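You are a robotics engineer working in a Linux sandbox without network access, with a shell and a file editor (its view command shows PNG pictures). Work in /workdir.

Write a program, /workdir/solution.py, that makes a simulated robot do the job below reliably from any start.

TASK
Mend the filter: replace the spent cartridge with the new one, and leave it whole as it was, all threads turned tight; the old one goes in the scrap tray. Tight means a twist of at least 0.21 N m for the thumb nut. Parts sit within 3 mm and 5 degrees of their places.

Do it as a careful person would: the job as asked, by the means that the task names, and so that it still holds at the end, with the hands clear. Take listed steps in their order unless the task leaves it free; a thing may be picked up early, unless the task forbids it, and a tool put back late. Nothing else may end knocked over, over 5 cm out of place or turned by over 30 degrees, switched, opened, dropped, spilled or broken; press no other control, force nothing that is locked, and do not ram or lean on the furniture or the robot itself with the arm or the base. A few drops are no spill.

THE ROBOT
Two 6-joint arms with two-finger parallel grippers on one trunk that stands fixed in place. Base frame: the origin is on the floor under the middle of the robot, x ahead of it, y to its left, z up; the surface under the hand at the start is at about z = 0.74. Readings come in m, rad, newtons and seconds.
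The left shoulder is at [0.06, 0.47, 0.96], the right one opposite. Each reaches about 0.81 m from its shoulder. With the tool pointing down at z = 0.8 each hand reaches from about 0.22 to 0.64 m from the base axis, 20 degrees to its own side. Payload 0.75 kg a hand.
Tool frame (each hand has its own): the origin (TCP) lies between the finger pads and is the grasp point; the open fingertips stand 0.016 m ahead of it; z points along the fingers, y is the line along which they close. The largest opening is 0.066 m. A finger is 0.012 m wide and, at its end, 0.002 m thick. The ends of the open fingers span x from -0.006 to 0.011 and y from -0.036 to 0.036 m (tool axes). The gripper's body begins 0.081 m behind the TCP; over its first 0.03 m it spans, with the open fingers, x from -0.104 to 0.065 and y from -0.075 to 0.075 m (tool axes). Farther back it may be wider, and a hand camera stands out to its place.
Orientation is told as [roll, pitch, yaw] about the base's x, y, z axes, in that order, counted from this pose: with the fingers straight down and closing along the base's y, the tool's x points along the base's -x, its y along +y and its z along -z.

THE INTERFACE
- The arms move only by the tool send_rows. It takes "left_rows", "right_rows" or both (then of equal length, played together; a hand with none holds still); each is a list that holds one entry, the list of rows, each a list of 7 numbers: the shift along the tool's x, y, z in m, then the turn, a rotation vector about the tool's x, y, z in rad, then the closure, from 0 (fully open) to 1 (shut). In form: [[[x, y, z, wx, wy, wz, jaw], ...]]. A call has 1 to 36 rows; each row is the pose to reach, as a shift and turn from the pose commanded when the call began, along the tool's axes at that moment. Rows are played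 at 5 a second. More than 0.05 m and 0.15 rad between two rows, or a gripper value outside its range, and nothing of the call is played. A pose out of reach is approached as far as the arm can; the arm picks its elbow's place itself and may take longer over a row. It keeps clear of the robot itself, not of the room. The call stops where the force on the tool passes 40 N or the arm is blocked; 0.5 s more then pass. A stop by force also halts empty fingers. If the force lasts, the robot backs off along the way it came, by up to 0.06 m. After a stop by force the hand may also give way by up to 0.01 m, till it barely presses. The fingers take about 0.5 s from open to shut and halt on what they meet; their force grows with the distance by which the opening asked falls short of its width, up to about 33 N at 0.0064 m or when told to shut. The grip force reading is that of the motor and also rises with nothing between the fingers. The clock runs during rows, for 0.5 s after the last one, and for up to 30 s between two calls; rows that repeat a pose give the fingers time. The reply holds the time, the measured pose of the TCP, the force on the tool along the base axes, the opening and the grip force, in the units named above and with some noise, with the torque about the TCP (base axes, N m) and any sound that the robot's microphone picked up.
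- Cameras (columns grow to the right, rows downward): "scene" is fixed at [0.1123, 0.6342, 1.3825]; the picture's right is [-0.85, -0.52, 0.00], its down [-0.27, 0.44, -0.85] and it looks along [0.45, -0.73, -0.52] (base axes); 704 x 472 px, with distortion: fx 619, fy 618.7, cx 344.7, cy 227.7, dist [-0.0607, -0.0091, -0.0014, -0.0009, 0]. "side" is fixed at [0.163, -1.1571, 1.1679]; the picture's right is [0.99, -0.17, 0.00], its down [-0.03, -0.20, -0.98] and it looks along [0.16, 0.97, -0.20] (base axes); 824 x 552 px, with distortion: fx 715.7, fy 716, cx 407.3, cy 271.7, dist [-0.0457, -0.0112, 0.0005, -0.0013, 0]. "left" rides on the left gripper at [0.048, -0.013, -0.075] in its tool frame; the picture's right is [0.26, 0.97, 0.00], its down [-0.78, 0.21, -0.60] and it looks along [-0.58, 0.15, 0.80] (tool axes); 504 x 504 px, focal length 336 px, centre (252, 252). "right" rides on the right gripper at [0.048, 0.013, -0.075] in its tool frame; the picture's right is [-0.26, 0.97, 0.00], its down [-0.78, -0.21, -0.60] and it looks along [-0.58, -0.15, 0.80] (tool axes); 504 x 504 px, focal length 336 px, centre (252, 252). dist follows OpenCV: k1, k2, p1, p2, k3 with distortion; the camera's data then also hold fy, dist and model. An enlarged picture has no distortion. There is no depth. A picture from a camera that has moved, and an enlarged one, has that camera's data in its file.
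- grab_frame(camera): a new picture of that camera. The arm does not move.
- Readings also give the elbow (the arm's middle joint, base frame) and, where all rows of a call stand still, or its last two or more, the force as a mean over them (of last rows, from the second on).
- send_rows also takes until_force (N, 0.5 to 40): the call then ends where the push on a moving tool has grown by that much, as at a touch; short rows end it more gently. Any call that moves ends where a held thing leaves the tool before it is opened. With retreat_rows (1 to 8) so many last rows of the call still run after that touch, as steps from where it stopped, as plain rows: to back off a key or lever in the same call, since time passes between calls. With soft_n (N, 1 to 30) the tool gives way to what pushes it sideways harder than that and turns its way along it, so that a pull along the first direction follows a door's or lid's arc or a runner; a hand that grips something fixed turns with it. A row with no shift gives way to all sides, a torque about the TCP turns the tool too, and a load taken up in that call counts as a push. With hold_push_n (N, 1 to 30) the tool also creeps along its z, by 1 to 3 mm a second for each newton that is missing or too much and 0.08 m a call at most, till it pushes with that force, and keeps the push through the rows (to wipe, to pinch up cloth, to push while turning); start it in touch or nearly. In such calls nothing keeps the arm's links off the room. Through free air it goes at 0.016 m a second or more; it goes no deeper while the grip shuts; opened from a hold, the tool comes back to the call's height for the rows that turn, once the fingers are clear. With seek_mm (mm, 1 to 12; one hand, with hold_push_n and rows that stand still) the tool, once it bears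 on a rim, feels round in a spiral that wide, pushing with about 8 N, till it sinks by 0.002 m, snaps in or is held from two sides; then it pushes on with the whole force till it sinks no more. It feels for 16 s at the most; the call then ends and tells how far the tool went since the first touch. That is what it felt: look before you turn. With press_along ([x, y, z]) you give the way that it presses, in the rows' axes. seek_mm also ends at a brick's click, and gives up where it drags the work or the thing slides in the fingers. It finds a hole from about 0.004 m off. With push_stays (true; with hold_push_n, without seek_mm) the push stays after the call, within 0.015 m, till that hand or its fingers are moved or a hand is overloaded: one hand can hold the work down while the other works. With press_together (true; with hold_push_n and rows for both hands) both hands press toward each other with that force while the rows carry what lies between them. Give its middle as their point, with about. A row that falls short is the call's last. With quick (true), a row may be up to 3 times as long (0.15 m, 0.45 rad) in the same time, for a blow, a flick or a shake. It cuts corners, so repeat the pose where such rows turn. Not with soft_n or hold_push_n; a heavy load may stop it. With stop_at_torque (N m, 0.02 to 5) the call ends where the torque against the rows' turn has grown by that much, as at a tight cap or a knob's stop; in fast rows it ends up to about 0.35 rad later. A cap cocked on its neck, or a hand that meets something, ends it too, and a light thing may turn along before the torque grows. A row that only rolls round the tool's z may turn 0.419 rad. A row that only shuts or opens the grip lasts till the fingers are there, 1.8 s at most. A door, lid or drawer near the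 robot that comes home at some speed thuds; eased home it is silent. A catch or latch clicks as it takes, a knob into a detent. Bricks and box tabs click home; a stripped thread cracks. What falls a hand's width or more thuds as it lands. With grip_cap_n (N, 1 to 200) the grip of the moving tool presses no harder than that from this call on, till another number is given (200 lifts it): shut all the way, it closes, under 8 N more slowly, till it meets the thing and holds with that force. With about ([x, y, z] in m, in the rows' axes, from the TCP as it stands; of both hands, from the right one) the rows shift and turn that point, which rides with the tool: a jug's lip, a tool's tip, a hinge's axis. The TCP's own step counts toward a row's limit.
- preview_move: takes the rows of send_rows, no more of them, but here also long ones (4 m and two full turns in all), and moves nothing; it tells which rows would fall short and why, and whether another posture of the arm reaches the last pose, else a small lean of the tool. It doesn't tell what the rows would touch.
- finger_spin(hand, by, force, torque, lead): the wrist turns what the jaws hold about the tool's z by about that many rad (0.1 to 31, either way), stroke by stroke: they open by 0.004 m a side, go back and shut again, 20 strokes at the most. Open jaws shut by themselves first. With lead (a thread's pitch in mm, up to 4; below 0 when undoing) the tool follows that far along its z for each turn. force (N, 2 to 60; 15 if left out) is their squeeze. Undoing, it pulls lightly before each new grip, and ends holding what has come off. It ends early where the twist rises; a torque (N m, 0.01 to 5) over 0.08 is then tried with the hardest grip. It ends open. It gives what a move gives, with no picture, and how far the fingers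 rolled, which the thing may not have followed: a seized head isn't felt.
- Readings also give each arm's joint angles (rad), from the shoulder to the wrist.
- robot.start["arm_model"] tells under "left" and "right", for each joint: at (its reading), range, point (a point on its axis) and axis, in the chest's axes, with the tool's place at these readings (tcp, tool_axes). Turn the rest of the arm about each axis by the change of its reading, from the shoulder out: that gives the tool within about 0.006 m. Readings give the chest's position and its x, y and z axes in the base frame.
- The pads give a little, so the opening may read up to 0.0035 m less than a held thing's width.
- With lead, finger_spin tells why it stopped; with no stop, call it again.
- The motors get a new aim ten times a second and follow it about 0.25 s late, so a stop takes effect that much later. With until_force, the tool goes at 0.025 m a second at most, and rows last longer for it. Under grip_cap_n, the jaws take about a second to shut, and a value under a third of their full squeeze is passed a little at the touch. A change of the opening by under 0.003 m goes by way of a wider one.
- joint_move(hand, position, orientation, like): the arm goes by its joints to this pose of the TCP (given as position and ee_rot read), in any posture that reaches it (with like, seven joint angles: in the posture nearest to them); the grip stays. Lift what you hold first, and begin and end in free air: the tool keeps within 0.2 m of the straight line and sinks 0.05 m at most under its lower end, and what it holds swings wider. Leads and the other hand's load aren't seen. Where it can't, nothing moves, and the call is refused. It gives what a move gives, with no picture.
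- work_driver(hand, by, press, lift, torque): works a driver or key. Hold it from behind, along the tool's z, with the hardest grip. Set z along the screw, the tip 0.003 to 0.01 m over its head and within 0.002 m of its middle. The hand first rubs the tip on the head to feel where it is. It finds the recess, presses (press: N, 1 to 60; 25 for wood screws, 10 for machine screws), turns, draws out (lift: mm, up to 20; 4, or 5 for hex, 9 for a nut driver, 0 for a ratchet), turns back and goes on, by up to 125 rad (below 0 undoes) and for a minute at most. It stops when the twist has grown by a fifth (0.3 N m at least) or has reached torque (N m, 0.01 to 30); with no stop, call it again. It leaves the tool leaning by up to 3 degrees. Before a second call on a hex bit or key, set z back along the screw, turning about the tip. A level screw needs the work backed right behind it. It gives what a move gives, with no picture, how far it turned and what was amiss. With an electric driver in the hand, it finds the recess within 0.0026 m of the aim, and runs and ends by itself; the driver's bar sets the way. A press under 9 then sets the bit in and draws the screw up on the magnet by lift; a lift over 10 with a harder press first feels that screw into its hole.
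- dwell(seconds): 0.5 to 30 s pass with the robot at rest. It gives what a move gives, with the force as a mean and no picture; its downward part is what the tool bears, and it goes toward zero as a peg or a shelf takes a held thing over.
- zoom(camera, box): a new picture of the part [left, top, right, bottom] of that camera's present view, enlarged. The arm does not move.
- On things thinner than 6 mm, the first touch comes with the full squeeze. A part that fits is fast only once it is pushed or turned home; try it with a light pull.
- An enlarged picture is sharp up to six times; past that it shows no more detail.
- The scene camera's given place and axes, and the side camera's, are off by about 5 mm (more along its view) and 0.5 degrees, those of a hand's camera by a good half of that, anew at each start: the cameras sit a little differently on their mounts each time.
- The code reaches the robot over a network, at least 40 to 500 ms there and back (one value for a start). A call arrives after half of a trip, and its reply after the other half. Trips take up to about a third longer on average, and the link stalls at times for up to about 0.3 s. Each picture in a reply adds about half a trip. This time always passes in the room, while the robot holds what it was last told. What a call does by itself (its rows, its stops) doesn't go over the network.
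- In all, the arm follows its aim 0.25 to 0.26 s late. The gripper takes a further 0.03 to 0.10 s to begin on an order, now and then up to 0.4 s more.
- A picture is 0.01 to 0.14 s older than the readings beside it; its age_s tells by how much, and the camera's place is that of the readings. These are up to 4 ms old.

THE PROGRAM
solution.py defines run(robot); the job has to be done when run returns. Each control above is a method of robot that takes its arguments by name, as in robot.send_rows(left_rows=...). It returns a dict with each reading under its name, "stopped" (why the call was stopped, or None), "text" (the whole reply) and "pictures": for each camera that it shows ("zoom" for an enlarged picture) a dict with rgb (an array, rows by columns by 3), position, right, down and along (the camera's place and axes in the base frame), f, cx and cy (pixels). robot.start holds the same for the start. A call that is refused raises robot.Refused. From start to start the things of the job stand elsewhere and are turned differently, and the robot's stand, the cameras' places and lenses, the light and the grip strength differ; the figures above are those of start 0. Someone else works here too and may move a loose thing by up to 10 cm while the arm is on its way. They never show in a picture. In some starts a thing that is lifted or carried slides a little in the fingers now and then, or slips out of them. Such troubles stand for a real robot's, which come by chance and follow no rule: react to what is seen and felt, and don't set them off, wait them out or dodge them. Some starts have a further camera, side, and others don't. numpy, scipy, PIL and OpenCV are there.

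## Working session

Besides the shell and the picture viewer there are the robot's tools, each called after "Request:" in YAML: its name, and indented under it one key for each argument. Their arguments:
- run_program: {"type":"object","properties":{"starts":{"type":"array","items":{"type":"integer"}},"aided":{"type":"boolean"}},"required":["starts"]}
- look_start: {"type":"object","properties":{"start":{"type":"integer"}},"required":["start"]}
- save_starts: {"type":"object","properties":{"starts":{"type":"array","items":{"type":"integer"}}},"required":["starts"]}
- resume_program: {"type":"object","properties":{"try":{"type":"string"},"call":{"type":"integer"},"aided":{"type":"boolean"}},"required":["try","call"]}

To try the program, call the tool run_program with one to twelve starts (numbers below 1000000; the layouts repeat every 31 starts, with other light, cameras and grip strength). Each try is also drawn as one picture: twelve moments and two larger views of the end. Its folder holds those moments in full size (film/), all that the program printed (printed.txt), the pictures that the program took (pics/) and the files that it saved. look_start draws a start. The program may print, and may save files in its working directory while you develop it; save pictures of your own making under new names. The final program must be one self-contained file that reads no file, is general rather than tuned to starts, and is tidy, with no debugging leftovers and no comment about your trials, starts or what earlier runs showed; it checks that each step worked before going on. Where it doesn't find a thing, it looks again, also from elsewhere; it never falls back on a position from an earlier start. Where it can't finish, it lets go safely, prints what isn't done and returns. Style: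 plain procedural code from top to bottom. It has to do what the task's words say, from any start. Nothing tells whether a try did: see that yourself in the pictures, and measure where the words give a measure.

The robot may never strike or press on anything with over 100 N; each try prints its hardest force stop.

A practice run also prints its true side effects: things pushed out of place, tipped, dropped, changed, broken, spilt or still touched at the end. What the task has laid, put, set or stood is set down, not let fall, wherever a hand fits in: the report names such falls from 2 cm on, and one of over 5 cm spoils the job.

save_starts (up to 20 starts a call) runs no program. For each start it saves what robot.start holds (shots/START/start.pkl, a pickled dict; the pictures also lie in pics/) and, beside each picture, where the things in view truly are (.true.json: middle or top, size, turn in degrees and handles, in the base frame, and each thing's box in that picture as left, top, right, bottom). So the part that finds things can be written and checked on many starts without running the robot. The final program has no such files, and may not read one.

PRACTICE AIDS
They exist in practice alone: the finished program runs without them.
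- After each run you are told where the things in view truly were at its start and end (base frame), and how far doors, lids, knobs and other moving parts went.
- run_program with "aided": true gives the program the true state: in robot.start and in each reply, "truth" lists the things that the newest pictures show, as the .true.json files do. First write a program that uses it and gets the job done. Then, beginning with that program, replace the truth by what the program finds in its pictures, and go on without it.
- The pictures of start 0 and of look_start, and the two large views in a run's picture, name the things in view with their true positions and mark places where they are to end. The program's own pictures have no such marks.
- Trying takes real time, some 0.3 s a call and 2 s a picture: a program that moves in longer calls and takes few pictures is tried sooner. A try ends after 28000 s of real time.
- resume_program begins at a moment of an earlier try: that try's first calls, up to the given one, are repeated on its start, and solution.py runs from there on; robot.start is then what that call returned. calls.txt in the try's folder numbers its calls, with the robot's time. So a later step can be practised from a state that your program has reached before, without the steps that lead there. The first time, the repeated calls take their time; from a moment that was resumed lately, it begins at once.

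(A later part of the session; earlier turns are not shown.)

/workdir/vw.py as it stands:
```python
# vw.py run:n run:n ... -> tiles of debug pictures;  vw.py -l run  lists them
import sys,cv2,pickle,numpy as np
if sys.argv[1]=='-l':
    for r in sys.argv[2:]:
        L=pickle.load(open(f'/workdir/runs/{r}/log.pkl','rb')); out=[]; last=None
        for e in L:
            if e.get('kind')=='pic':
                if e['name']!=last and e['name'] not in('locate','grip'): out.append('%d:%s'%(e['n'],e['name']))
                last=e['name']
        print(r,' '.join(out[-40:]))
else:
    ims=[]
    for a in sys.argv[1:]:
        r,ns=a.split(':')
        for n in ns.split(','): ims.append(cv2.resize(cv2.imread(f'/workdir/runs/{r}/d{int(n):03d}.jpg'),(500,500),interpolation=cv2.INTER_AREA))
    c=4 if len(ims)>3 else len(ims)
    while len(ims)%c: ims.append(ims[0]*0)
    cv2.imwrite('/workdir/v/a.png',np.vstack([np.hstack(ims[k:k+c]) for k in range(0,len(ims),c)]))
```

View /workdir/v/a.png

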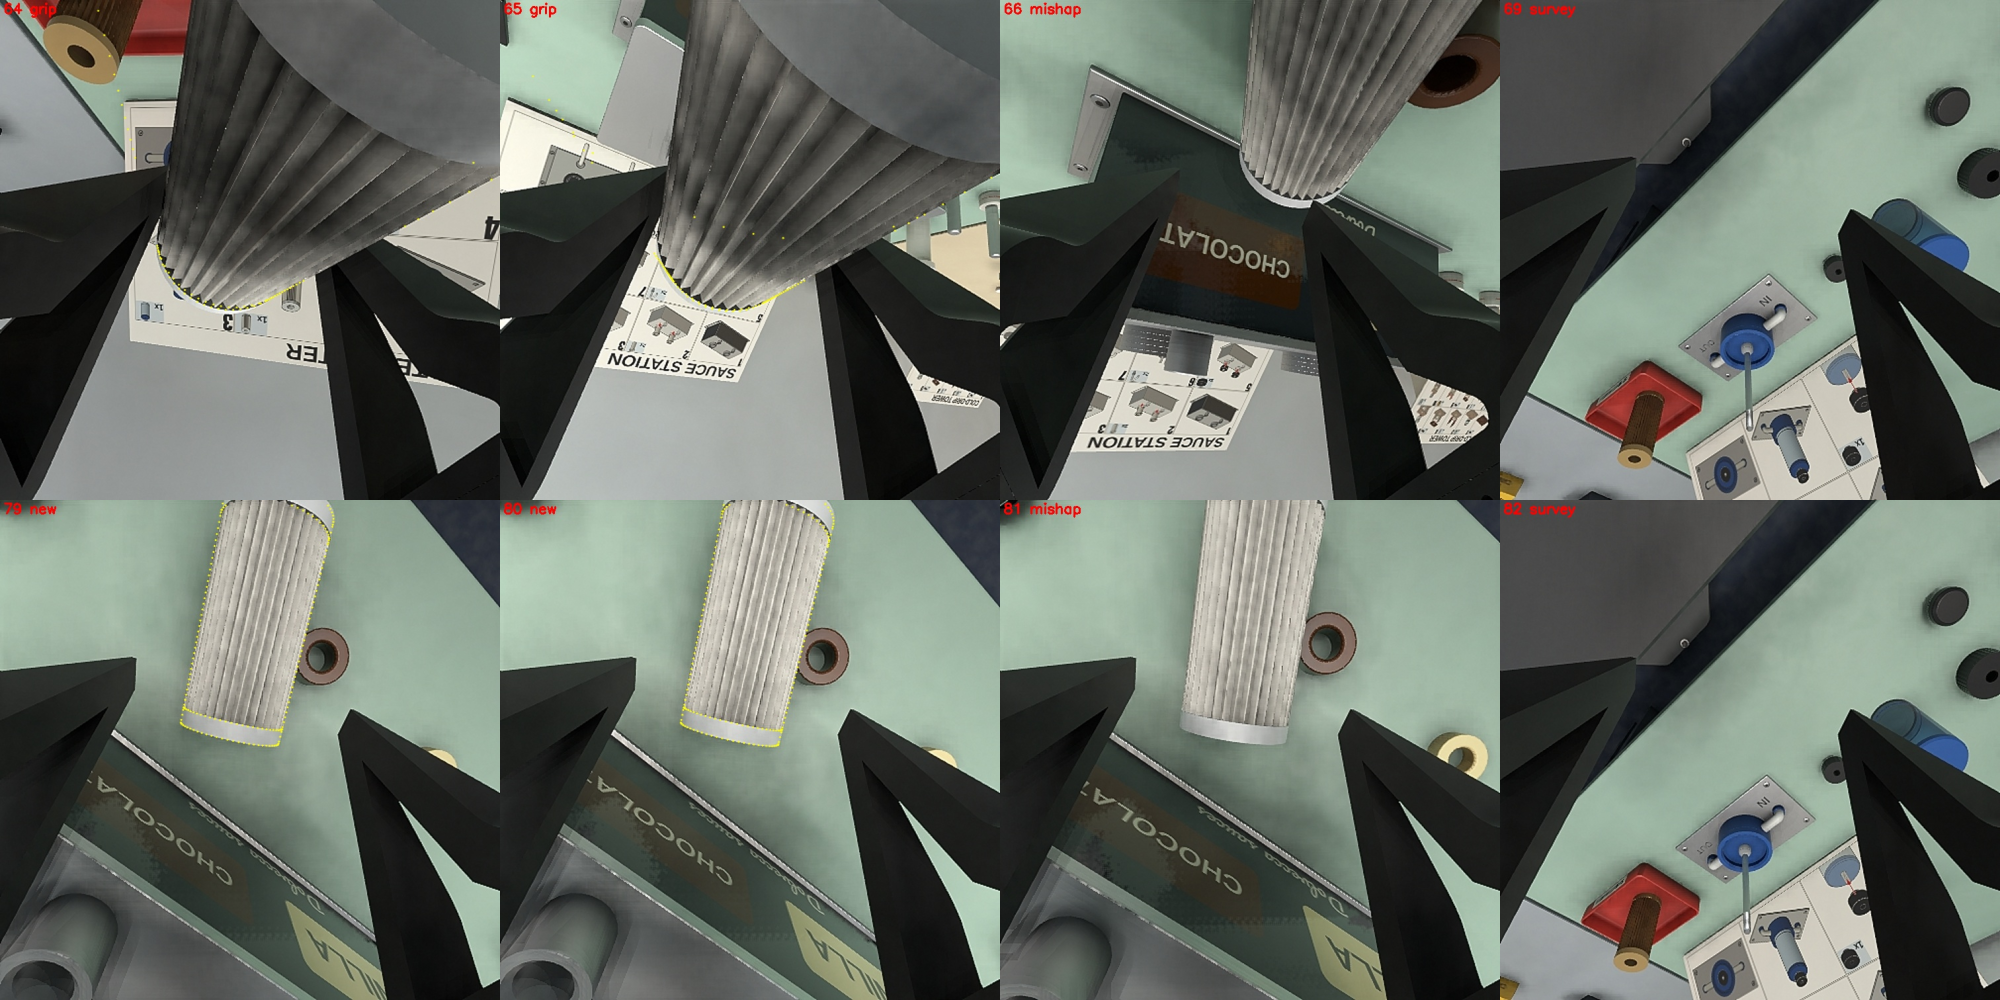

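```bash
cd /workdir; cat src/c_see.py | sed -n 1,224p; cat lib.py
```

```text
# ---------------------------------------------------------------- outlines in pictures

# What falls across an edge, from the inside of a thing to its outside, as weights on R, G, B.
CHANNELS = {'blue': (-1, 0, 1), 'plate': (1.3, -2.2, 0.9), 'dark': (-0.33, -0.33, -0.33),
            'black': (0, -0.3, -0.7), 'red': (0.5, -0.5, 0), 'any': (0, 0, 0)}


def project(picture, points):
    """Pixels of points given in the camera's frame."""
    depth = np.maximum(points[..., 2], 1e-3)
    x, y = points[..., 0] / depth, points[..., 1] / depth
    if picture.get('dist') is not None:
        k1, k2, p1, p2, k3 = picture['dist']
        s = np.minimum(x * x + y * y, 1.0)
        g = 1 + s * (k1 + s * (k2 + s * k3))
        x, y = (x * g + 2 * p1 * x * y + p2 * (s + 2 * x * x),
                y * g + p1 * (s + 2 * y * y) + 2 * p2 * x * y)
    return np.stack([picture['f'] * x + picture['cx'] - 0.5,
                     picture.get('fy', picture['f']) * y + picture['cy'] - 0.5], -1)


def camera_pose(picture):
    return pose(picture['position'],
                nearest_rotation([picture['right'], picture['down'], picture['along']]))


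def colour_gains(picture):
    """The gains on R, G and B that take out a camera's colour cast, judged by the green of the table."""
    pixels = cv2.blur(picture['rgb'], (5, 5)).reshape(-1, 3).astype(np.float32)
    R, G, B = pixels.T
    table = pixels[(2 * G - R - B > 0.04 * (R + G + B)) & (G > 100) & (G < 245)]
    if len(table) < 2000:
        return np.ones(3)
    return np.clip([0.864, 1, 0.923] * np.median(table[:, 1:2] / table, 0), 0.8, 1.25)


def prepare(picture, gains):
    """Adds the smoothed image in standard colours, where it is overexposed, and the camera's pose."""
    image = cv2.GaussianBlur(picture['rgb'].astype(np.float32), (0, 0), 0.8)
    glare = (image > [210, 246, 210]).all(2).astype(np.uint8)
    image *= gains * 190 / max(np.percentile(image[::4, ::4, 1], 85), 60)
    return dict(picture, image=image, glare=glare, pose=camera_pose(picture),
                masked=np.zeros(image.shape[:2], np.uint8))


def outline(edges, eye, spacing):
    """Points of a thing's edges as seen from eye: place, tangent, way out, channel, edge number."""
    parts = []
    for number, (kind, channel, *size) in enumerate(edges):
        if kind == 'line':
            a, b, out = map(np.array, size[:3])
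            count = max(3, int(np.linalg.norm(b - a) / spacing))
            points = a + np.outer((np.arange(count) + 0.5) / count, b - a)
            if (eye - a) @ out > 0:
                points = points - UP * size[3]
            along = np.tile((b - a) / np.linalg.norm(b - a), (count, 1))
            out = np.tile(out, (count, 1))
        elif kind == 'sides':
            radius, low, high = size
            if np.hypot(*eye[:2]) < 1.3 * radius:
                continue
            count = max(3, int((high - low) / spacing))
            half = np.arccos(radius / np.hypot(*eye[:2]))
            angle = np.repeat(np.arctan2(eye[1], eye[0]) + np.array([-half, half]), count)
            out = np.c_[np.cos(angle), np.sin(angle), 0 * angle]
            heights = low + (high - low) * (np.arange(count) + 0.5) / count
            points = radius * out + np.outer(np.tile(heights, 2), UP)
            along = np.tile(UP, (2 * count, 1))
        else:
            radius, height, chamfer = (*size, 0.0)[:3]
            angle = np.linspace(0, 2 * np.pi, max(16, int(2 * np.pi * radius / spacing)), False)
            out = np.c_[np.cos(angle), np.sin(angle), 0 * angle]
            if kind != 'ring':
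                out = out[(out @ eye > radius) == (kind == 'near')]
            points, along = radius * out + UP * height, np.cross(UP, out)
            points += chamfer * (UP - out) * (eye[2] - height < radius - out @ eye)[:, None]
        parts.append((points, along, out, np.tile(CHANNELS[channel], (len(points), 1)),
                      np.full(len(points), number)))
    return [np.concatenate(arrays) for arrays in zip(*parts)]


def hidden(points, eye, solids):
    """Which points lie behind one of the upright cylinders (radius, low, high)."""
    ray = eye - points
    a = (ray[:, :2] ** 2).sum(1) + 1e-12
    b = (points[:, :2] * ray[:, :2]).sum(1)
    rise = np.where(np.abs(ray[:, 2]) < 1e-9, 1e-9, ray[:, 2])
    result = np.zeros(len(points), bool)
    for radius, low, high in solids:
        root = np.sqrt(np.maximum(b * b - a * ((points[:, :2] ** 2).sum(1) - radius ** 2), 0))
        ends = np.sort([(low - points[:, 2]) / rise, (high - points[:, 2]) / rise], axis=0)
        enter = np.maximum(np.maximum((-b - root) / a, ends[0]), 0)
        leave = np.minimum(np.minimum((-b + root) / a, ends[1]), 1)
        result |= (leave - enter) * np.linalg.norm(ray, axis=1) > 0.002
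    return result


def visible_edges(picture, T, shape, screens, spacing):
    """The edge points in sight of a thing at T: place, pixel, normal in the picture, channel."""
    seen = inverse(picture['pose']) @ T
    eye = inverse(seen)[:3, 3]
    points, along, out, channel, number = outline(shape['edges'], eye, spacing)
    good = (apply(seen, points)[:, 2] > 0.02) & ~hidden(points, eye, shape['solids'])
    for other, solids in screens:
        into = inverse(other) @ T
        good &= ~hidden(apply(into, points), apply(into, eye), solids)
    pixel = project(picture, apply(seen, points))
    along = project(picture, apply(seen, points + 1e-4 * along)) - pixel
    out = project(picture, apply(seen, points + 1e-4 * out)) - pixel
    normal = np.c_[along[:, 1], -along[:, 0]] / (np.linalg.norm(along, axis=1)[:, None] + 1e-12)
    normal[(normal * out).sum(1) < 0] *= -1
    good &= (pixel > 3).all(1) & (pixel < np.array(picture['masked'].shape[::-1]) - 4).all(1)
    good[good] = picture['masked'][pixel[good, 1].astype(int), pixel[good, 0].astype(int)] == 0
    return points[good], pixel[good], normal[good], channel[good], number[good]


def sample(image, pixels):
    return cv2.remap(image, pixels[..., 0].astype(np.float32), pixels[..., 1].astype(np.float32),
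                     cv2.INTER_LINEAR, borderMode=cv2.BORDER_REPLICATE)


def contrast(drop, channel):
    """How well the colour drops (points, places, 3) agree with each point's channel."""
    strength = np.einsum('npc,nc->np', drop, channel)
    free = ~channel.any(1)
    strength[free] = np.linalg.norm(drop[free], axis=2) / 1.7
    return np.maximum(strength, 0)


def profiles(picture, pixel, normal, channel, reach):
    """Edge strength at every half pixel up to reach on both sides of each point."""
    places = np.arange(-reach - 1, reach + 1.01, 0.5)
    colour = sample(picture['image'], pixel[:, None] + normal[:, None] * places[None, :, None])
    return contrast(colour[:, :-4] - colour[:, 4:], channel)


def nearest_peaks(strength, reach, width):
    """For each profile the offset of its most likely edge, and how clear that edge is."""
    places = np.arange(strength.shape[1]) * 0.5 - reach
    peak = np.zeros(strength.shape, bool)
    inner = strength[:, 1:-1]
    peak[:, 1:-1] = (inner >= strength[:, :-2]) & (inner > strength[:, 2:]) & (inner > 4)
    score = peak * strength / (strength + 25) * np.exp(-0.5 * (places / width) ** 2)
    rows, k = np.arange(len(strength)), np.clip(score.argmax(1), 1, strength.shape[1] - 2)
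    a, b, c = strength[rows, k - 1], strength[rows, k], strength[rows, k + 1]
    fine = np.clip(0.5 * (a - c) / np.minimum(a - 2 * b + c, -1e-6), -1, 1)
    return places[k] + 0.5 * fine, peak[rows, k] * b / (b + 10)


def edge_motion(picture, T, points, normal):
    """How far each edge point moves along its normal for each nudge of the thing."""
    seen = inverse(picture['pose']) @ T
    pixel = project(picture, apply(seen, points))
    return np.stack([((project(picture, apply(seen @ nudge(e), points)) - pixel) * normal).sum(1)
                     for e in 1e-5 * np.eye(6)], 1) / 1e-5


def pivoted(shifts, turns, pivot):
    """The spread of a round thing that may shift, and turn about the point at pivot on its axis."""
    spread = np.diag([*shifts, *turns, 1e-4])
    spread[:2, 3:5] = pivot * np.array([[0, -turns[1]], [turns[0], 0]])
    return spread


def search(picture, T, shape, screens, spread, rng):
    """A rough pose near T, by drawing ever narrower clouds of poses and scoring their edges."""
    points, pixel, normal, channel, _ = visible_edges(picture, T, shape, screens, shape['spacing'] * 2)
    if len(points) < 8:
        return T
    motion = edge_motion(picture, T, points, normal) @ spread
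    wander = np.median(np.linalg.norm(motion, axis=1))
    reach = int(np.clip(4 * wander, 8, 90))
    strength = profiles(picture, pixel, normal, channel, reach)
    strength = (strength / (strength + 20)).astype(np.float32)
    mean, cloud = np.zeros(6), np.eye(6)
    for level in range(7):
        blur = max(0.8, 0.3 * wander * 0.65 ** level)
        soft = cv2.GaussianBlur(strength, (int(blur * 8) | 1, 1), 2 * blur) * np.sqrt(blur)
        draws = rng.multivariate_normal(mean, cloud, 1200)
        draws[0] = mean
        offset = np.clip(((draws @ motion.T + reach) * 2 + 0.5).astype(int), 0, soft.shape[1] - 1)
        score = soft[np.arange(len(soft)), offset].sum(1) - 0.3 * (draws ** 2).sum(1)
        best = draws[np.argsort(-score)[:30]]
        mean, cloud = best[:10].mean(0), 1.3 * np.cov(best.T) + 1e-5 * np.eye(6)
    return T @ nudge(spread @ mean)


def refine(picture, T, shape, screens, prior, spread):
    """Draws the outline onto the nearest edges. Returns the pose, its match and its points."""
    stiffness = np.linalg.inv(spread @ spread.T)
    for width in (3, 2, 1.5, 1, 1, 1):
        points, pixel, normal, channel, _ = visible_edges(picture, T, shape, screens, shape['spacing'])
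        if len(points) < 15:
            return T, 0.0, 0
        reach = int(3 * width) + 1
        off, weight = nearest_peaks(profiles(picture, pixel, normal, channel, reach), reach, 1.5 * width)
        weight = weight / (1 + (off / (1.3 * width)) ** 2) ** 2
        J = edge_motion(picture, T, points, normal)
        T = T @ nudge(np.linalg.solve(J.T @ (J * weight[:, None]) / 2 + stiffness,
                                      J.T @ (weight * off) / 2 - stiffness @ between(prior, T)))
    # An edge with glare on both sides speaks neither for the pose nor against it.
    blind = sample(picture['glare'], pixel[:, None] + normal[:, None] * [[-3], [0], [3]]).all(1)
    return T, np.maximum(weight, 0.28 * blind).mean(), len(points)


def fit(picture, prior, shape, spread, screens=(), tries=3):
    """The pose of a thing expected at prior, with its match (0 to 1) and number of edge points.

    spread is the square root of the prior's covariance, in the thing's own axes; screens are
    the poses and solids of other things that may hide it.
    """
    rng = np.random.default_rng(0)
    stiffness = np.linalg.inv(spread @ spread.T)
    results = [refine(picture, prior, shape, screens, prior, spread)]
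    for _ in range(tries):
        rough = search(picture, prior, shape, screens, spread, rng)
        rough = search(picture, rough, shape, screens, 0.3 * spread, rng)
        results.append(refine(picture, rough, shape, screens, prior, spread))
    merit = [match * count - 0.5 * between(prior, T) @ stiffness @ between(prior, T)
             for T, match, count in results]
    picture.setdefault('marks', []).append(visible_edges(picture, results[int(np.argmax(merit))][0], shape, screens, shape['spacing'] * 1.5)[1])  #D
    return results[int(np.argmax(merit))]


import pickle,glob,sys,time
for f in ('a_head','b_arm','c_see','d_shapes','e_look','f_plan','f_hand','z_dbg'): exec(open(f'/workdir/src/{f}.py').read())
_prepare=prepare
def prepare(p,gains=None): return _prepare(p,np.ones(3) if gains is None else gains)
np.set_printoptions(precision=3,suppress=True,linewidth=200)
def pics(run):
    out={}
    for e in pickle.load(open(f'/workdir/runs/{run}/log.pkl','rb')):
        if isinstance(e,dict) and e.get('kind')=='pic':
            p=e['pic']
            for k in ('rgb','masked'):
                if p[k].ndim==1 or p[k].shape[1]==1: p[k]=cv2.imdecode(p[k],-1)
            q=prepare(p); q['pose']=p['pose']; q['masked']=p['masked']; q['things']=e['things']; q['name']=e['name']; q['truth']=e.get('truth',[]); out[e['n']]=q
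    return out
def draw(p,items,scale=1.8):
    im=cv2.resize(p['rgb'][:,:,::-1],None,fx=scale,fy=scale,interpolation=cv2.INTER_CUBIC)
    for k,(T,shape) in enumerate(items):
        for u,v in visible_edges(p,T,shape,(),shape['spacing'])[1]:
            cv2.circle(im,(int(((u+.5)*scale-.5)*16),int(((v+.5)*scale-.5)*16)),16,[(0,255,255),(255,0,255),(0,0,255)][k%3],-1,cv2.LINE_AA,4)
    return im
def tile(ims,c=2,name='v/a.png'):
    h=max(i.shape[0] for i in ims); w=max(i.shape[1] for i in ims)
    ims=[cv2.copyMakeBorder(i,0,h-i.shape[0],0,w-i.shape[1],0) for i in ims]
    while len(ims)%c: ims.append(ims[0]*0)
    cv2.imwrite('/workdir/'+name,np.vstack([np.hstack(ims[k:k+c]) for k in range(0,len(ims),c)]))
def tune(p,T,edge,spacing=0.0008,span=(-0.003,0.003),idx=2,solids=()):
    """scan one size of an edge for the best edge strength"""
    res=[]
    for d in np.arange(span[0],span[1],0.0001):
        e=list(edge); e[idx]+=d
        pts,px,n,ch,_=visible_edges(p,T,{'edges':[tuple(e)],'solids':list(solids)},(),spacing)
        if len(pts)<3: continue
        res.append((profiles(p,px,n,ch,0)[:,0].mean(),e[idx]))
    r=np.array(res); pk=[(round(r[i,1]*1e3,1),round(r[i,0])) for i in range(1,len(r)-1) if r[i,0]>r[i-1,0] and r[i,0]>=r[i+1,0] and r[i,0]>4]
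    return pk
def state(run, upto=10**6):
    S,_=pickle.load(open(f'/workdir/runs/{run}/ck_step0.pkl','rb')); P=pics(run); group=[]
    for n in sorted(P):
        if n>upto: break
        if P[n]['name']=='survey':
            q=prepare(P[n],S['gains']['right' if P[n]['on tool'][1,3]>0 else 'left']); q['pose']=P[n]['pose']; q['masked']=P[n]['masked']; group.append(q)
        if group and (n+1 not in P or P[n+1]['name']!='survey' or n==upto):
            sh=np.max([table_shares(S,p) for p in group],0); S['clear']=np.where(sh<0,S['clear'],sh>0.5); S['bare']=S['bare']|S['clear']; group=[]
        S['at']={k:v.copy() for k,v in P[n]['things'].items()}
    S['mounted']={k:v[2,3]-TABLE for k,v in S['at'].items() if k in SEAT and gap(v[:3,3],S['at']['base'][:3,3])<1e-6}
    return S,P
```

```bash
cd /workdir; python3 vw.py -l 036_start66; grep -n -v -E "^  (see|candidate|swing)" runs/036_start66/dbg.txt | cut -c1-260 | tail -32; cat src/z_dbg.py src/y_ck.py
```

```text
036_start66 3:survey 8:survey 19:left nut 20:survey 24:bell 30:left bell 31:survey 35:spent 41:left spent 42:survey 46:new 49:mishap 51:on rod? 52:survey 70:new 71:mishap 73:on rod? 74:survey
172:      TRUE spent [2.0, 0.0, 209.0] yaw -90.0 tilt 0 mine-true [-4.9, -2.1, 3.6] t 271.2
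173:  grip spent [0.3, -0.6, -2.2, -0.9, -5.2] match 0.79 w 0.0450 tilt 0.72
174:      TRUE spent [-2.0, -210.0, 212.0] yaw -107.0 tilt 0 mine-true [-1.3, -2.4, 2.4] t 275.9
175:  ground ruddy 0 None
178:  grip spent [0.1, 0.0, 0.0, -0.1, -0.6] match 0.75 w 0.0450 tilt 0.72
179:      TRUE spent [-5.0, -212.0, 75.0] yaw -107.0 tilt 1 mine-true [0.1, -2.2, 1.9] t 280.7
183:  down [1.5, 1.2, 1.9] low 0.0017 [-1.4  -0.5   0.4   0.01 -0.03  0.05]
188:      TRUE spent [-3.0, -208.0, 51.0] yaw -107.0 tilt 0 mine-true [0.2, -3.2, 1.9] t 291.0
191:  tray fit [478.3, -148.0, 739.9] yaw 1.58 match 0.55 88
194:  tray fit [467.9, -144.0, 736.9] yaw 1.59 match 0.53 140
196:  tray [[3.0, -3.1, 5.8], [3.0, -3.1, 99.8]]
197:== mark step3 call 159 t 302.1
198:grip new left cost 0.25 tilt 0.21 roll -0.00 lean 0.00 [-7.8, 273.2, 47.0]
199:  hand left fix [0.2, 0.1, 0.5, -1.2, -0.0, -0.8] match 0.59 390
200:  step [0.0, 0.0, 0.0]
204:      TRUE new [-5.0, 272.0, 47.0] yaw 87.0 tilt 0 mine-true [-2.7, 0.2, 1.8] t 321.6
205:STOP ['chest position: [-0.0003, -0.0, 0.96]', 'chest axes: [[1.0, 0.0, 0.0], [0.0, 1.0, 0.0], [0.0, 0.0, 1.0]]', 'stopped in row 15 (left hand): the held thing left the tool; the commanded pose is now the measured one'] 325.2
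206:Trying again: stopped in row 15 (left hand): the held thing left the tool; the commanded pose is now the measured one
207:   truth [('new cartridge', [0.486, 0.42, 0.785], 90), ('filter bell', [0.361, 0.009, 0.792], 0), ('thumb nut', [0.452, 0.23, 0.75], 0), ('spent cartridge', [0.48, -0.138, 0.791], 0), ('scrap tray', [0.473, -0.145, 0.754], 0)]
209:  hand left fix [-0.1, 0.2, 0.1, 0.0, -0.0, -0.2] match 0.58 387
300:  fallen []
421:  fallen [(np.float64(0.36), [439.9, 91.0, 778.9])]
422:grip new left cost 5.74 tilt 0.89 roll -2.00 lean 1.19 [-33.6, 21.2, 38.9]
423:grip new left cost 5.74 tilt 0.89 roll -2.00 lean 1.19 [-33.6, 21.2, 38.9]
426:  hand left fix [-2.0, 3.2, 1.2, 1.2, 1.4, 1.5] match 0.65 296
428:  step [-4.6, 10.1, -0.0]
430:Trying again: the new cartridge is not where it was
431:   truth [('new cartridge', [0.486, 0.42, 0.785], 90), ('filter bell', [0.361, 0.009, 0.792], 0), ('thumb nut', [0.452, 0.23, 0.75], 0), ('spent cartridge', [0.48, -0.138, 0.791], 0), ('scrap tray', [0.473, -0.145, 0.754], 0)]
433:  hand left fix [1.4, -3.2, -2.1, -3.2, -2.5, -2.2] match 0.62 293
524:  fallen [(np.float64(0.37), [700.7, 328.1, 772.9]), (np.float64(0.35), [702.6, 328.0, 771.0])]
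525:grip new left cost 120.65 tilt 1.24 roll 1.88 lean 1.69 [227.1, 258.4, 32.9]
526:Stopped: no hand can get at the new cartridge. Not done: fit the new cartridge, put the bell on, screw the thumb nut tight.
LOG = []  #D
def show(S, picture, name):  #D
    im = picture['rgb'][:, :, ::-1].copy()  #D
    im = cv2.resize(im, None, fx=1.5, fy=1.5, interpolation=cv2.INTER_CUBIC)  #D
    for k, uv in enumerate(picture.get('marks', [])):  #D
        for u, v in uv: cv2.circle(im, (int(((u + .5) * 1.5 - .5) * 16), int(((v + .5) * 1.5 - .5) * 16)), 14, [(0, 255, 255), (255, 0, 255), (0, 0, 255)][k % 3], -1, cv2.LINE_AA, 4)  #D
    S['n'] = S.get('n', 0) + 1  #D
    cv2.putText(im, '%d %s' % (S['n'], name), (5, 20), 0, 0.7, (0, 0, 255), 2)  #D
    cv2.imwrite('d%03d.jpg' % S['n'], im)  #D
    LOG.append(dict(kind='pic', n=S['n'], name=name, pic={k: (cv2.imencode('.png', v)[1] if k in ('rgb', 'masked') else v) for k, v in picture.items() if k not in ('image', 'marks')}, things={k: v.copy() for k, v in S['at'].items()}))  #D
def truth(S, name):  #D
    for t in S['reply'].get('truth', []):  #D
        if t['name'] == name: return t['centre'], 'yaw', t['yaw'], 'tilt', t['tilt']  #D
def mm(x): return np.round(np.array(x) * 1000, 1).tolist()  #D
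def tell(S, name):  #D
    t = truth(S, NAMES[name])  #D
    if t and 'base' in S['at']:  #D
        S['true base'] = S.get('true base', [x['centre'] for x in S['robot'].start.get('truth', []) if x['name'] == 'filter bell'][:1] or [[0, 0]])  #D
        mine = apply(S['at'][name], UP * SHAPES[name]['height'] / 2) - S['at']['base'][:3, 3]  #D
        true = np.array(t[0]) - np.r_[S['true base'][0][:2], TABLE]  #D
        print('      TRUE', name, mm(true), 'yaw', t[2], 'tilt', t[4], 'mine-true', mm(mine - true), 't', S['reply']['time'], flush=True)  #D
import os, builtins  #D
def print(*a, **k):  #D
    with open('dbg.txt', 'a') as f: builtins.print(*a, file=f)  #D
    if str(a[0]).startswith(('Trying', 'Stopped', 'The ', 'SOUND')): builtins.print(*[str(x)[:110] for x in a])  #D
class Counter:  #D
    def __init__(self, robot): self.robot, self.calls, self.start, self.Refused, self.t = robot, 0, robot.start, robot.Refused, 0  #D
    def __getattr__(self, name):  #D
        def call(**k):  #D
            self.calls += 1  #D
            r = getattr(self.robot, name)(**k)  #D
            self.t = r.get('time', self.t)  #D
            for t in r.get('truth', []):  #D
                if t['name'] in ('new cartridge', 'scrap tray', 'filter bell', 'thumb nut', 'spent cartridge', 'leaflet'):  #D
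                    LOG.append(dict(kind='truth', t=self.t, call=self.calls, name=t['name'], centre=t['centre'], tilt=t.get('tilt'), yaw=t.get('yaw')))  #D
            return r  #D
        return call  #D
def mark(S, name):  #D
    print('== mark', name, 'call', S['robot'].calls, 't', S['reply']['time'])  #D
    pickle.dump(({k: v for k, v in S.items() if k not in ('robot', 'reply')}, S['robot'].calls), open('ck_%s.pkl' % name, 'wb'))  #D
def restore(robot, folder, name):  #D
    S, calls = pickle.load(open('/workdir/runs/%s/ck_%s.pkl' % (folder, name), 'rb'))  #D
    S['robot'] = robot; robot.calls = calls; S['reply'] = robot.start  #D
    return S  #D
```

```bash
cd /workdir; python3 vw.py 036_start66:49,52,53,54,58,59,60,61; cat src/d_shapes.py
```

```text
# ---------------------------------------------------------------- the things

def ring(radius, height, count=10):
    angle = np.arange(count) * 2 * np.pi / count
    return np.c_[radius * np.cos(angle), radius * np.sin(angle), np.full(count, height)]


def column(low, high):
    return np.outer(np.linspace(low, high, 5), UP)


def slab_edges(channel, x, y, height):
    """The outline of a slab that reaches x and y to each side."""
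    edges = []
    for s in (-1, 1):
        edges += [('line', channel, (s * x, -y, height), (s * x, y, height), (s, 0, 0), height),
                  ('line', channel, (-x, s * y, height), (x, s * y, height), (0, s, 0), height)]
    return edges


# Each thing stands on its origin. Edges are what the outline fit looks for, solids what hides other
# edges, slabs its flat parts, and patches the colours by which it is first found on the table.
# A part is gripped at the height pad, with the fingers told to go to shut, at a slant within tilts.
CARTRIDGE = {
    'edges': [('ring', 'any', 0.023, 0.094), ('near', 'any', 0.023, 0.087), ('ring', 'dark', 0.0086, 0.094),
              ('sides', 'any', 0.023, 0.002, 0.092), ('near', 'any', 0.023, 0.0)],
    'solids': [(0.023, 0.0, 0.094)], 'rings': [(0.023, 0.007), (0.023, 0.087), (0.0086, 0.0), (0.0086, 0.094)],
    'spacing': 0.0015, 'radius': 0.023, 'height': 0.094, 'pad': 0.072, 'shut': 0.041, 'tilts': (-0.45, 1.15)}
SHAPES = {
    'base': {
        'edges': [*slab_edges('plate', 0.052, 0.091, 0.0034), ('near', 'blue', 0.037, 0.004),
                  ('sides', 'blue', 0.037, 0.006, 0.036), ('far', 'blue', 0.037, 0.038)],
        'slabs': [(0.056, 0.095, 0.004), (0.012, 0.075, 0.035)],
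        'solids': [(0.037, 0.004, 0.038), (0.004, 0.038, 0.151)], 'spacing': 0.0025, 'height': 0.151,
        'patches': [('blue', ring(0.023, 0.134)), ('blue', ring(0.035, 0.03)), ('dark', ring(0.008, 0.155)),
                    ('not green', ring(0.047, 0.004)), ('table', ring(0.125, 0.0, 16))]},
    'new': dict(CARTRIDGE, colours=('pale', 'not green'),
                patches=[('white', ring(0.016, 0.094)), ('not dark', column(0.02, 0.07)),
                         ('not table', np.vstack([column(-0.01, 0.04), ring(0.003, 0.094, 4)])),
                         ('table', ring(0.04, 0.0, 16)), ('table', ring(0.034, 0.094, 16))]),
    'spent': dict(CARTRIDGE, colours=('brown', 'brown'), tilts=(-0.45, 0.9),
                  patches=[('brown', ring(0.016, 0.094)), ('brown', column(0.02, 0.07))]),
    'bell': {
        'edges': [('near', 'blue', 0.029, 0.097), ('near', 'any', 0.029, 0.102), ('ring', 'any', 0.0048, 0.104),
                  ('far', 'blue', 0.029, 0.102, 0.002), ('sides', 'any', 0.029, 0.01, 0.1)],
        'solids': [(0.029, 0.0, 0.102)], 'rings': [(0.029, 0.097), (0.0048, 0.104)], 'colours': ('bluish', 'blue'),
        'spacing': 0.002, 'radius': 0.029, 'height': 0.104, 'pad': 0.086, 'shut': 0.053, 'tilts': (-0.45, 1.15),
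        'patches': [('blue', ring(0.014, 0.104)), ('blue', ring(0.024, 0.104)), ('table', ring(0.04, 0.104, 16))]},
    'nut': {
        'edges': [('far', 'black', 0.0161, 0.021), ('sides', 'black', 0.0161, 0.007, 0.021),
                  ('near', 'black', 0.0161, 0.007), ('ring', 'any', 0.0043, 0.021)],
        'solids': [(0.0161, 0.007, 0.021), (0.008, 0.0, 0.007)], 'rings': [(0.0043, 0.0), (0.0043, 0.021)],
        'spacing': 0.0012, 'radius': 0.016, 'height': 0.021, 'pad': 0.014, 'shut': 0.0225, 'tilts': (-0.6, 0.8),
        'patches': [('black', ring(0.01, 0.018)), ('black', ring(0.01, 0.01)),
                    ('not black', ring(0.026, 0.014, 16))]},
    'tray': {
        'edges': slab_edges('red', 0.075, 0.06, 0.028), 'slabs': [(0.077, 0.062, 0.028), (0.071, 0.056, 0.004)],
        'solids': [], 'spacing': 0.003, 'radius': 0.09, 'height': 0.028,
        'patches': [('ruddy', ring(0.025, 0.01)), ('ruddy', ring(0.057, 0.02, 16)),
                    ('table', ring(0.1, 0.02, 24))]},
}
SEAT = {'spent': 0.030, 'new': 0.030, 'bell': 0.030, 'nut': 0.134}
ROD_TIP = 0.151
BEHIND = 0.09       # from so far behind the filter's axis on, tall things may stand

# One finger of the open hand in the tool's frame: outer edge, tip, inner edge; and a hull round it.
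FINGER = np.array([[12.36, 43.71, -4.0], [8.2, 35.32, 16.03], [7.07, 33.12, 16.3],
                   [-1.49, 32.98, 16.1], [-9.66, 35.21, -7.0]]) * 1e-3
FINGER_HULL = np.array([[9, 35, 17], [8, 32, 17], [-3, 32, 17], [-26, 38, -50], [-26, 80, -50],
                        [24, 62, -45]]) * 1e-3


def finger_shape():
    edges = []
    for side in (1, -1):
        p = FINGER * [1, side, 1]
        edges += [('line', 'dark', p[0], p[1], (1, 0, 0), 0), ('line', 'dark', p[2], p[3], (0, -side, 1), 0),
                  ('line', 'dark', p[3], p[4], (-1, -side, 0), 0)]
    return {'edges': edges, 'solids': [], 'spacing': 0.0006}


def assembled(parts):
    """The base with parts on it, given as heights by name, as one shape."""
    shape = dict(SHAPES['base'])
    for name, z in parts.items():
        edges = [(kind, channel, radius, size[0] + z, *(h + z * (kind == 'sides') for h in size[1:]))
                 for kind, channel, radius, *size in SHAPES[name]['edges'] if radius > 0.01]
        shape['edges'] = shape['edges'] + (edges if name != 'spent' or 'bell' not in parts else [])
        shape['solids'] = shape['solids'] + [(r, low + z, high + z) for r, low, high in SHAPES[name]['solids']]
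    if not parts:
        shape['edges'] = shape['edges'] + [('sides', 'any', 0.004, 0.046, 0.149)]
    return shape


def all_round(name):
    """A part's shape with the edges that may show whichever way up it is."""
    shape = SHAPES[name]
    rims = [(radius, z) for radius, *ends in shape['solids'] for z in ends] + shape['rings']
    return dict(shape, edges=[('sides', 'any', *solid) for solid in shape['solids']]
                + [('ring', 'any', *rim) for rim in rims])


def shape_seen(picture, name, T):
    """The shape by which a part at T is best followed in a picture."""
    eye = apply(inverse(T), picture['pose'][:3, 3])
    return SHAPES[name] if eye[2] > SHAPES[name]['height'] + 0.02 else all_round(name)


def middle(name, T):
    return apply(T, UP * SHAPES[name]['height'] / 2)


def lowest(name, T):
    """The height of the lowest point of a part at T."""
    return T[2, 3] + min(z * T[2, 2] - radius * np.sin(lean(T))
                         for radius, *ends in SHAPES[name]['solids'] for z in ends)


def resting(name, place, angle, yaw=0.0):
    """The pose of a part that rests on a place, with its top leant by angle toward yaw."""
    T = pose(np.zeros(3), turn(UP * yaw) @ turn([0, angle, 0]))
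    return shifted(T, place - np.r_[middle(name, T)[:2], lowest(name, T)])


def lying_patches(name, yaw):
    """The colours on and round a long part that lies with its top toward yaw."""
    radius, height, (body, top) = (SHAPES[name][key] for key in ('radius', 'height', 'colours'))
    core, aside = column(0.1 * height, 0.9 * height), np.array([0, radius + 0.012, 0])
    around = np.vstack([core + aside, core - aside, -0.03 * UP, (height + 0.03) * UP])
    T = resting(name, np.zeros(3), np.pi / 2, yaw)
    return [(body, apply(T, core)), (top, apply(T, ring(radius / 2, height - 0.002, 4))),
            ('not ' + body, apply(T, around))]


# ---------------------------------------------------------------- finding things on the table

GRID_STEP = 0.005
GRID = np.stack(np.meshgrid(np.arange(0.12, 0.76, GRID_STEP), np.arange(-0.6, 0.6, GRID_STEP), [TABLE],
                            indexing='ij'), -1)[:, :, 0]


def distances(place):
    return np.linalg.norm(GRID[..., :2] - place[:2], axis=2)


def depth_in(cells):
    """For each cell how far it lies inside a set of cells."""
    return cv2.distanceTransform(cells.astype(np.uint8), cv2.DIST_L2, 5) * GRID_STEP


def colour_maps(picture):
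    """For each colour of the job how much each pixel looks like it, from 0 to 1."""
    def above(value, limit, soft):
        return np.clip(0.5 + (value - limit) / soft, 0, 1)

    R, G, B = picture['image'].transpose(2, 0, 1)
    total = R + G + B + 30
    green = above((2 * G - R - B) / total, 0.04, 0.03) * above(total, 200, 80)
    table = np.maximum(green, picture['glare'])
    red = above((R - G) / total, 0.12, 0.06) * above((B - G) / total, -0.05, 0.04)
    brown = above((R - B) / total, 0.12, 0.06) * above((G - B) / total, 0.05, 0.04)
    dark, bluish = above(-total, -230, 100), above((B - R) / total, 0.08, 0.06)
    grey = (1 - table) * (1 - bluish) * (1 - np.maximum(red, brown))
    maps = {'green': green, 'table': table, 'dark': dark, 'white': (1 - green) * above(total, 520, 120),
            'bluish': bluish, 'blue': above((B - R) / total, 0.15, 0.1), 'brown': brown,
            'ruddy': np.maximum(red, brown), 'pale': grey * (1 - dark), 'black': grey * above(-total, -420, 100)}
    return {**maps, **{'not ' + colour: 1 - share for colour, share in maps.items()}}


def on_grid(picture, colours, offset, unseen):
    """The colour map's value at each table cell shifted by offset."""
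    seen = apply(inverse(picture['pose']), GRID + offset)
    pixel = project(picture, seen).astype(np.float32)
    pixel[(seen[..., 2] < 0.03) | (np.hypot(seen[..., 0], seen[..., 1]) > 1.2 * seen[..., 2])] = -10
    colours = np.where(picture['masked'] > 0, unseen, colours).astype(np.float32)
    return cv2.remap(colours, pixel[..., 0], pixel[..., 1], cv2.INTER_LINEAR,
                     borderMode=cv2.BORDER_CONSTANT, borderValue=unseen)


def candidates(picture, patches, allowed=True, count=3, apart=0.035):
    """The places on the table whose colours best suit some patches, each with its score."""
    maps = colour_maps(picture)
    shares = [np.mean([on_grid(picture, maps[colour], point, 0.3) for point in points], 0)
              for colour, points in patches]
    score = np.prod(shares, 0) ** (1 / len(shares)) * allowed
    places = []
    for _ in range(count):
        best = np.unravel_index(score.argmax(), score.shape)
        near = distances(GRID[best]) < apart
        if score[best] > 0.5:
            places.append((GRID[near & (score > score[best] - 0.02)].mean(0), score[best]))
        score = score * ~near
    return places
```

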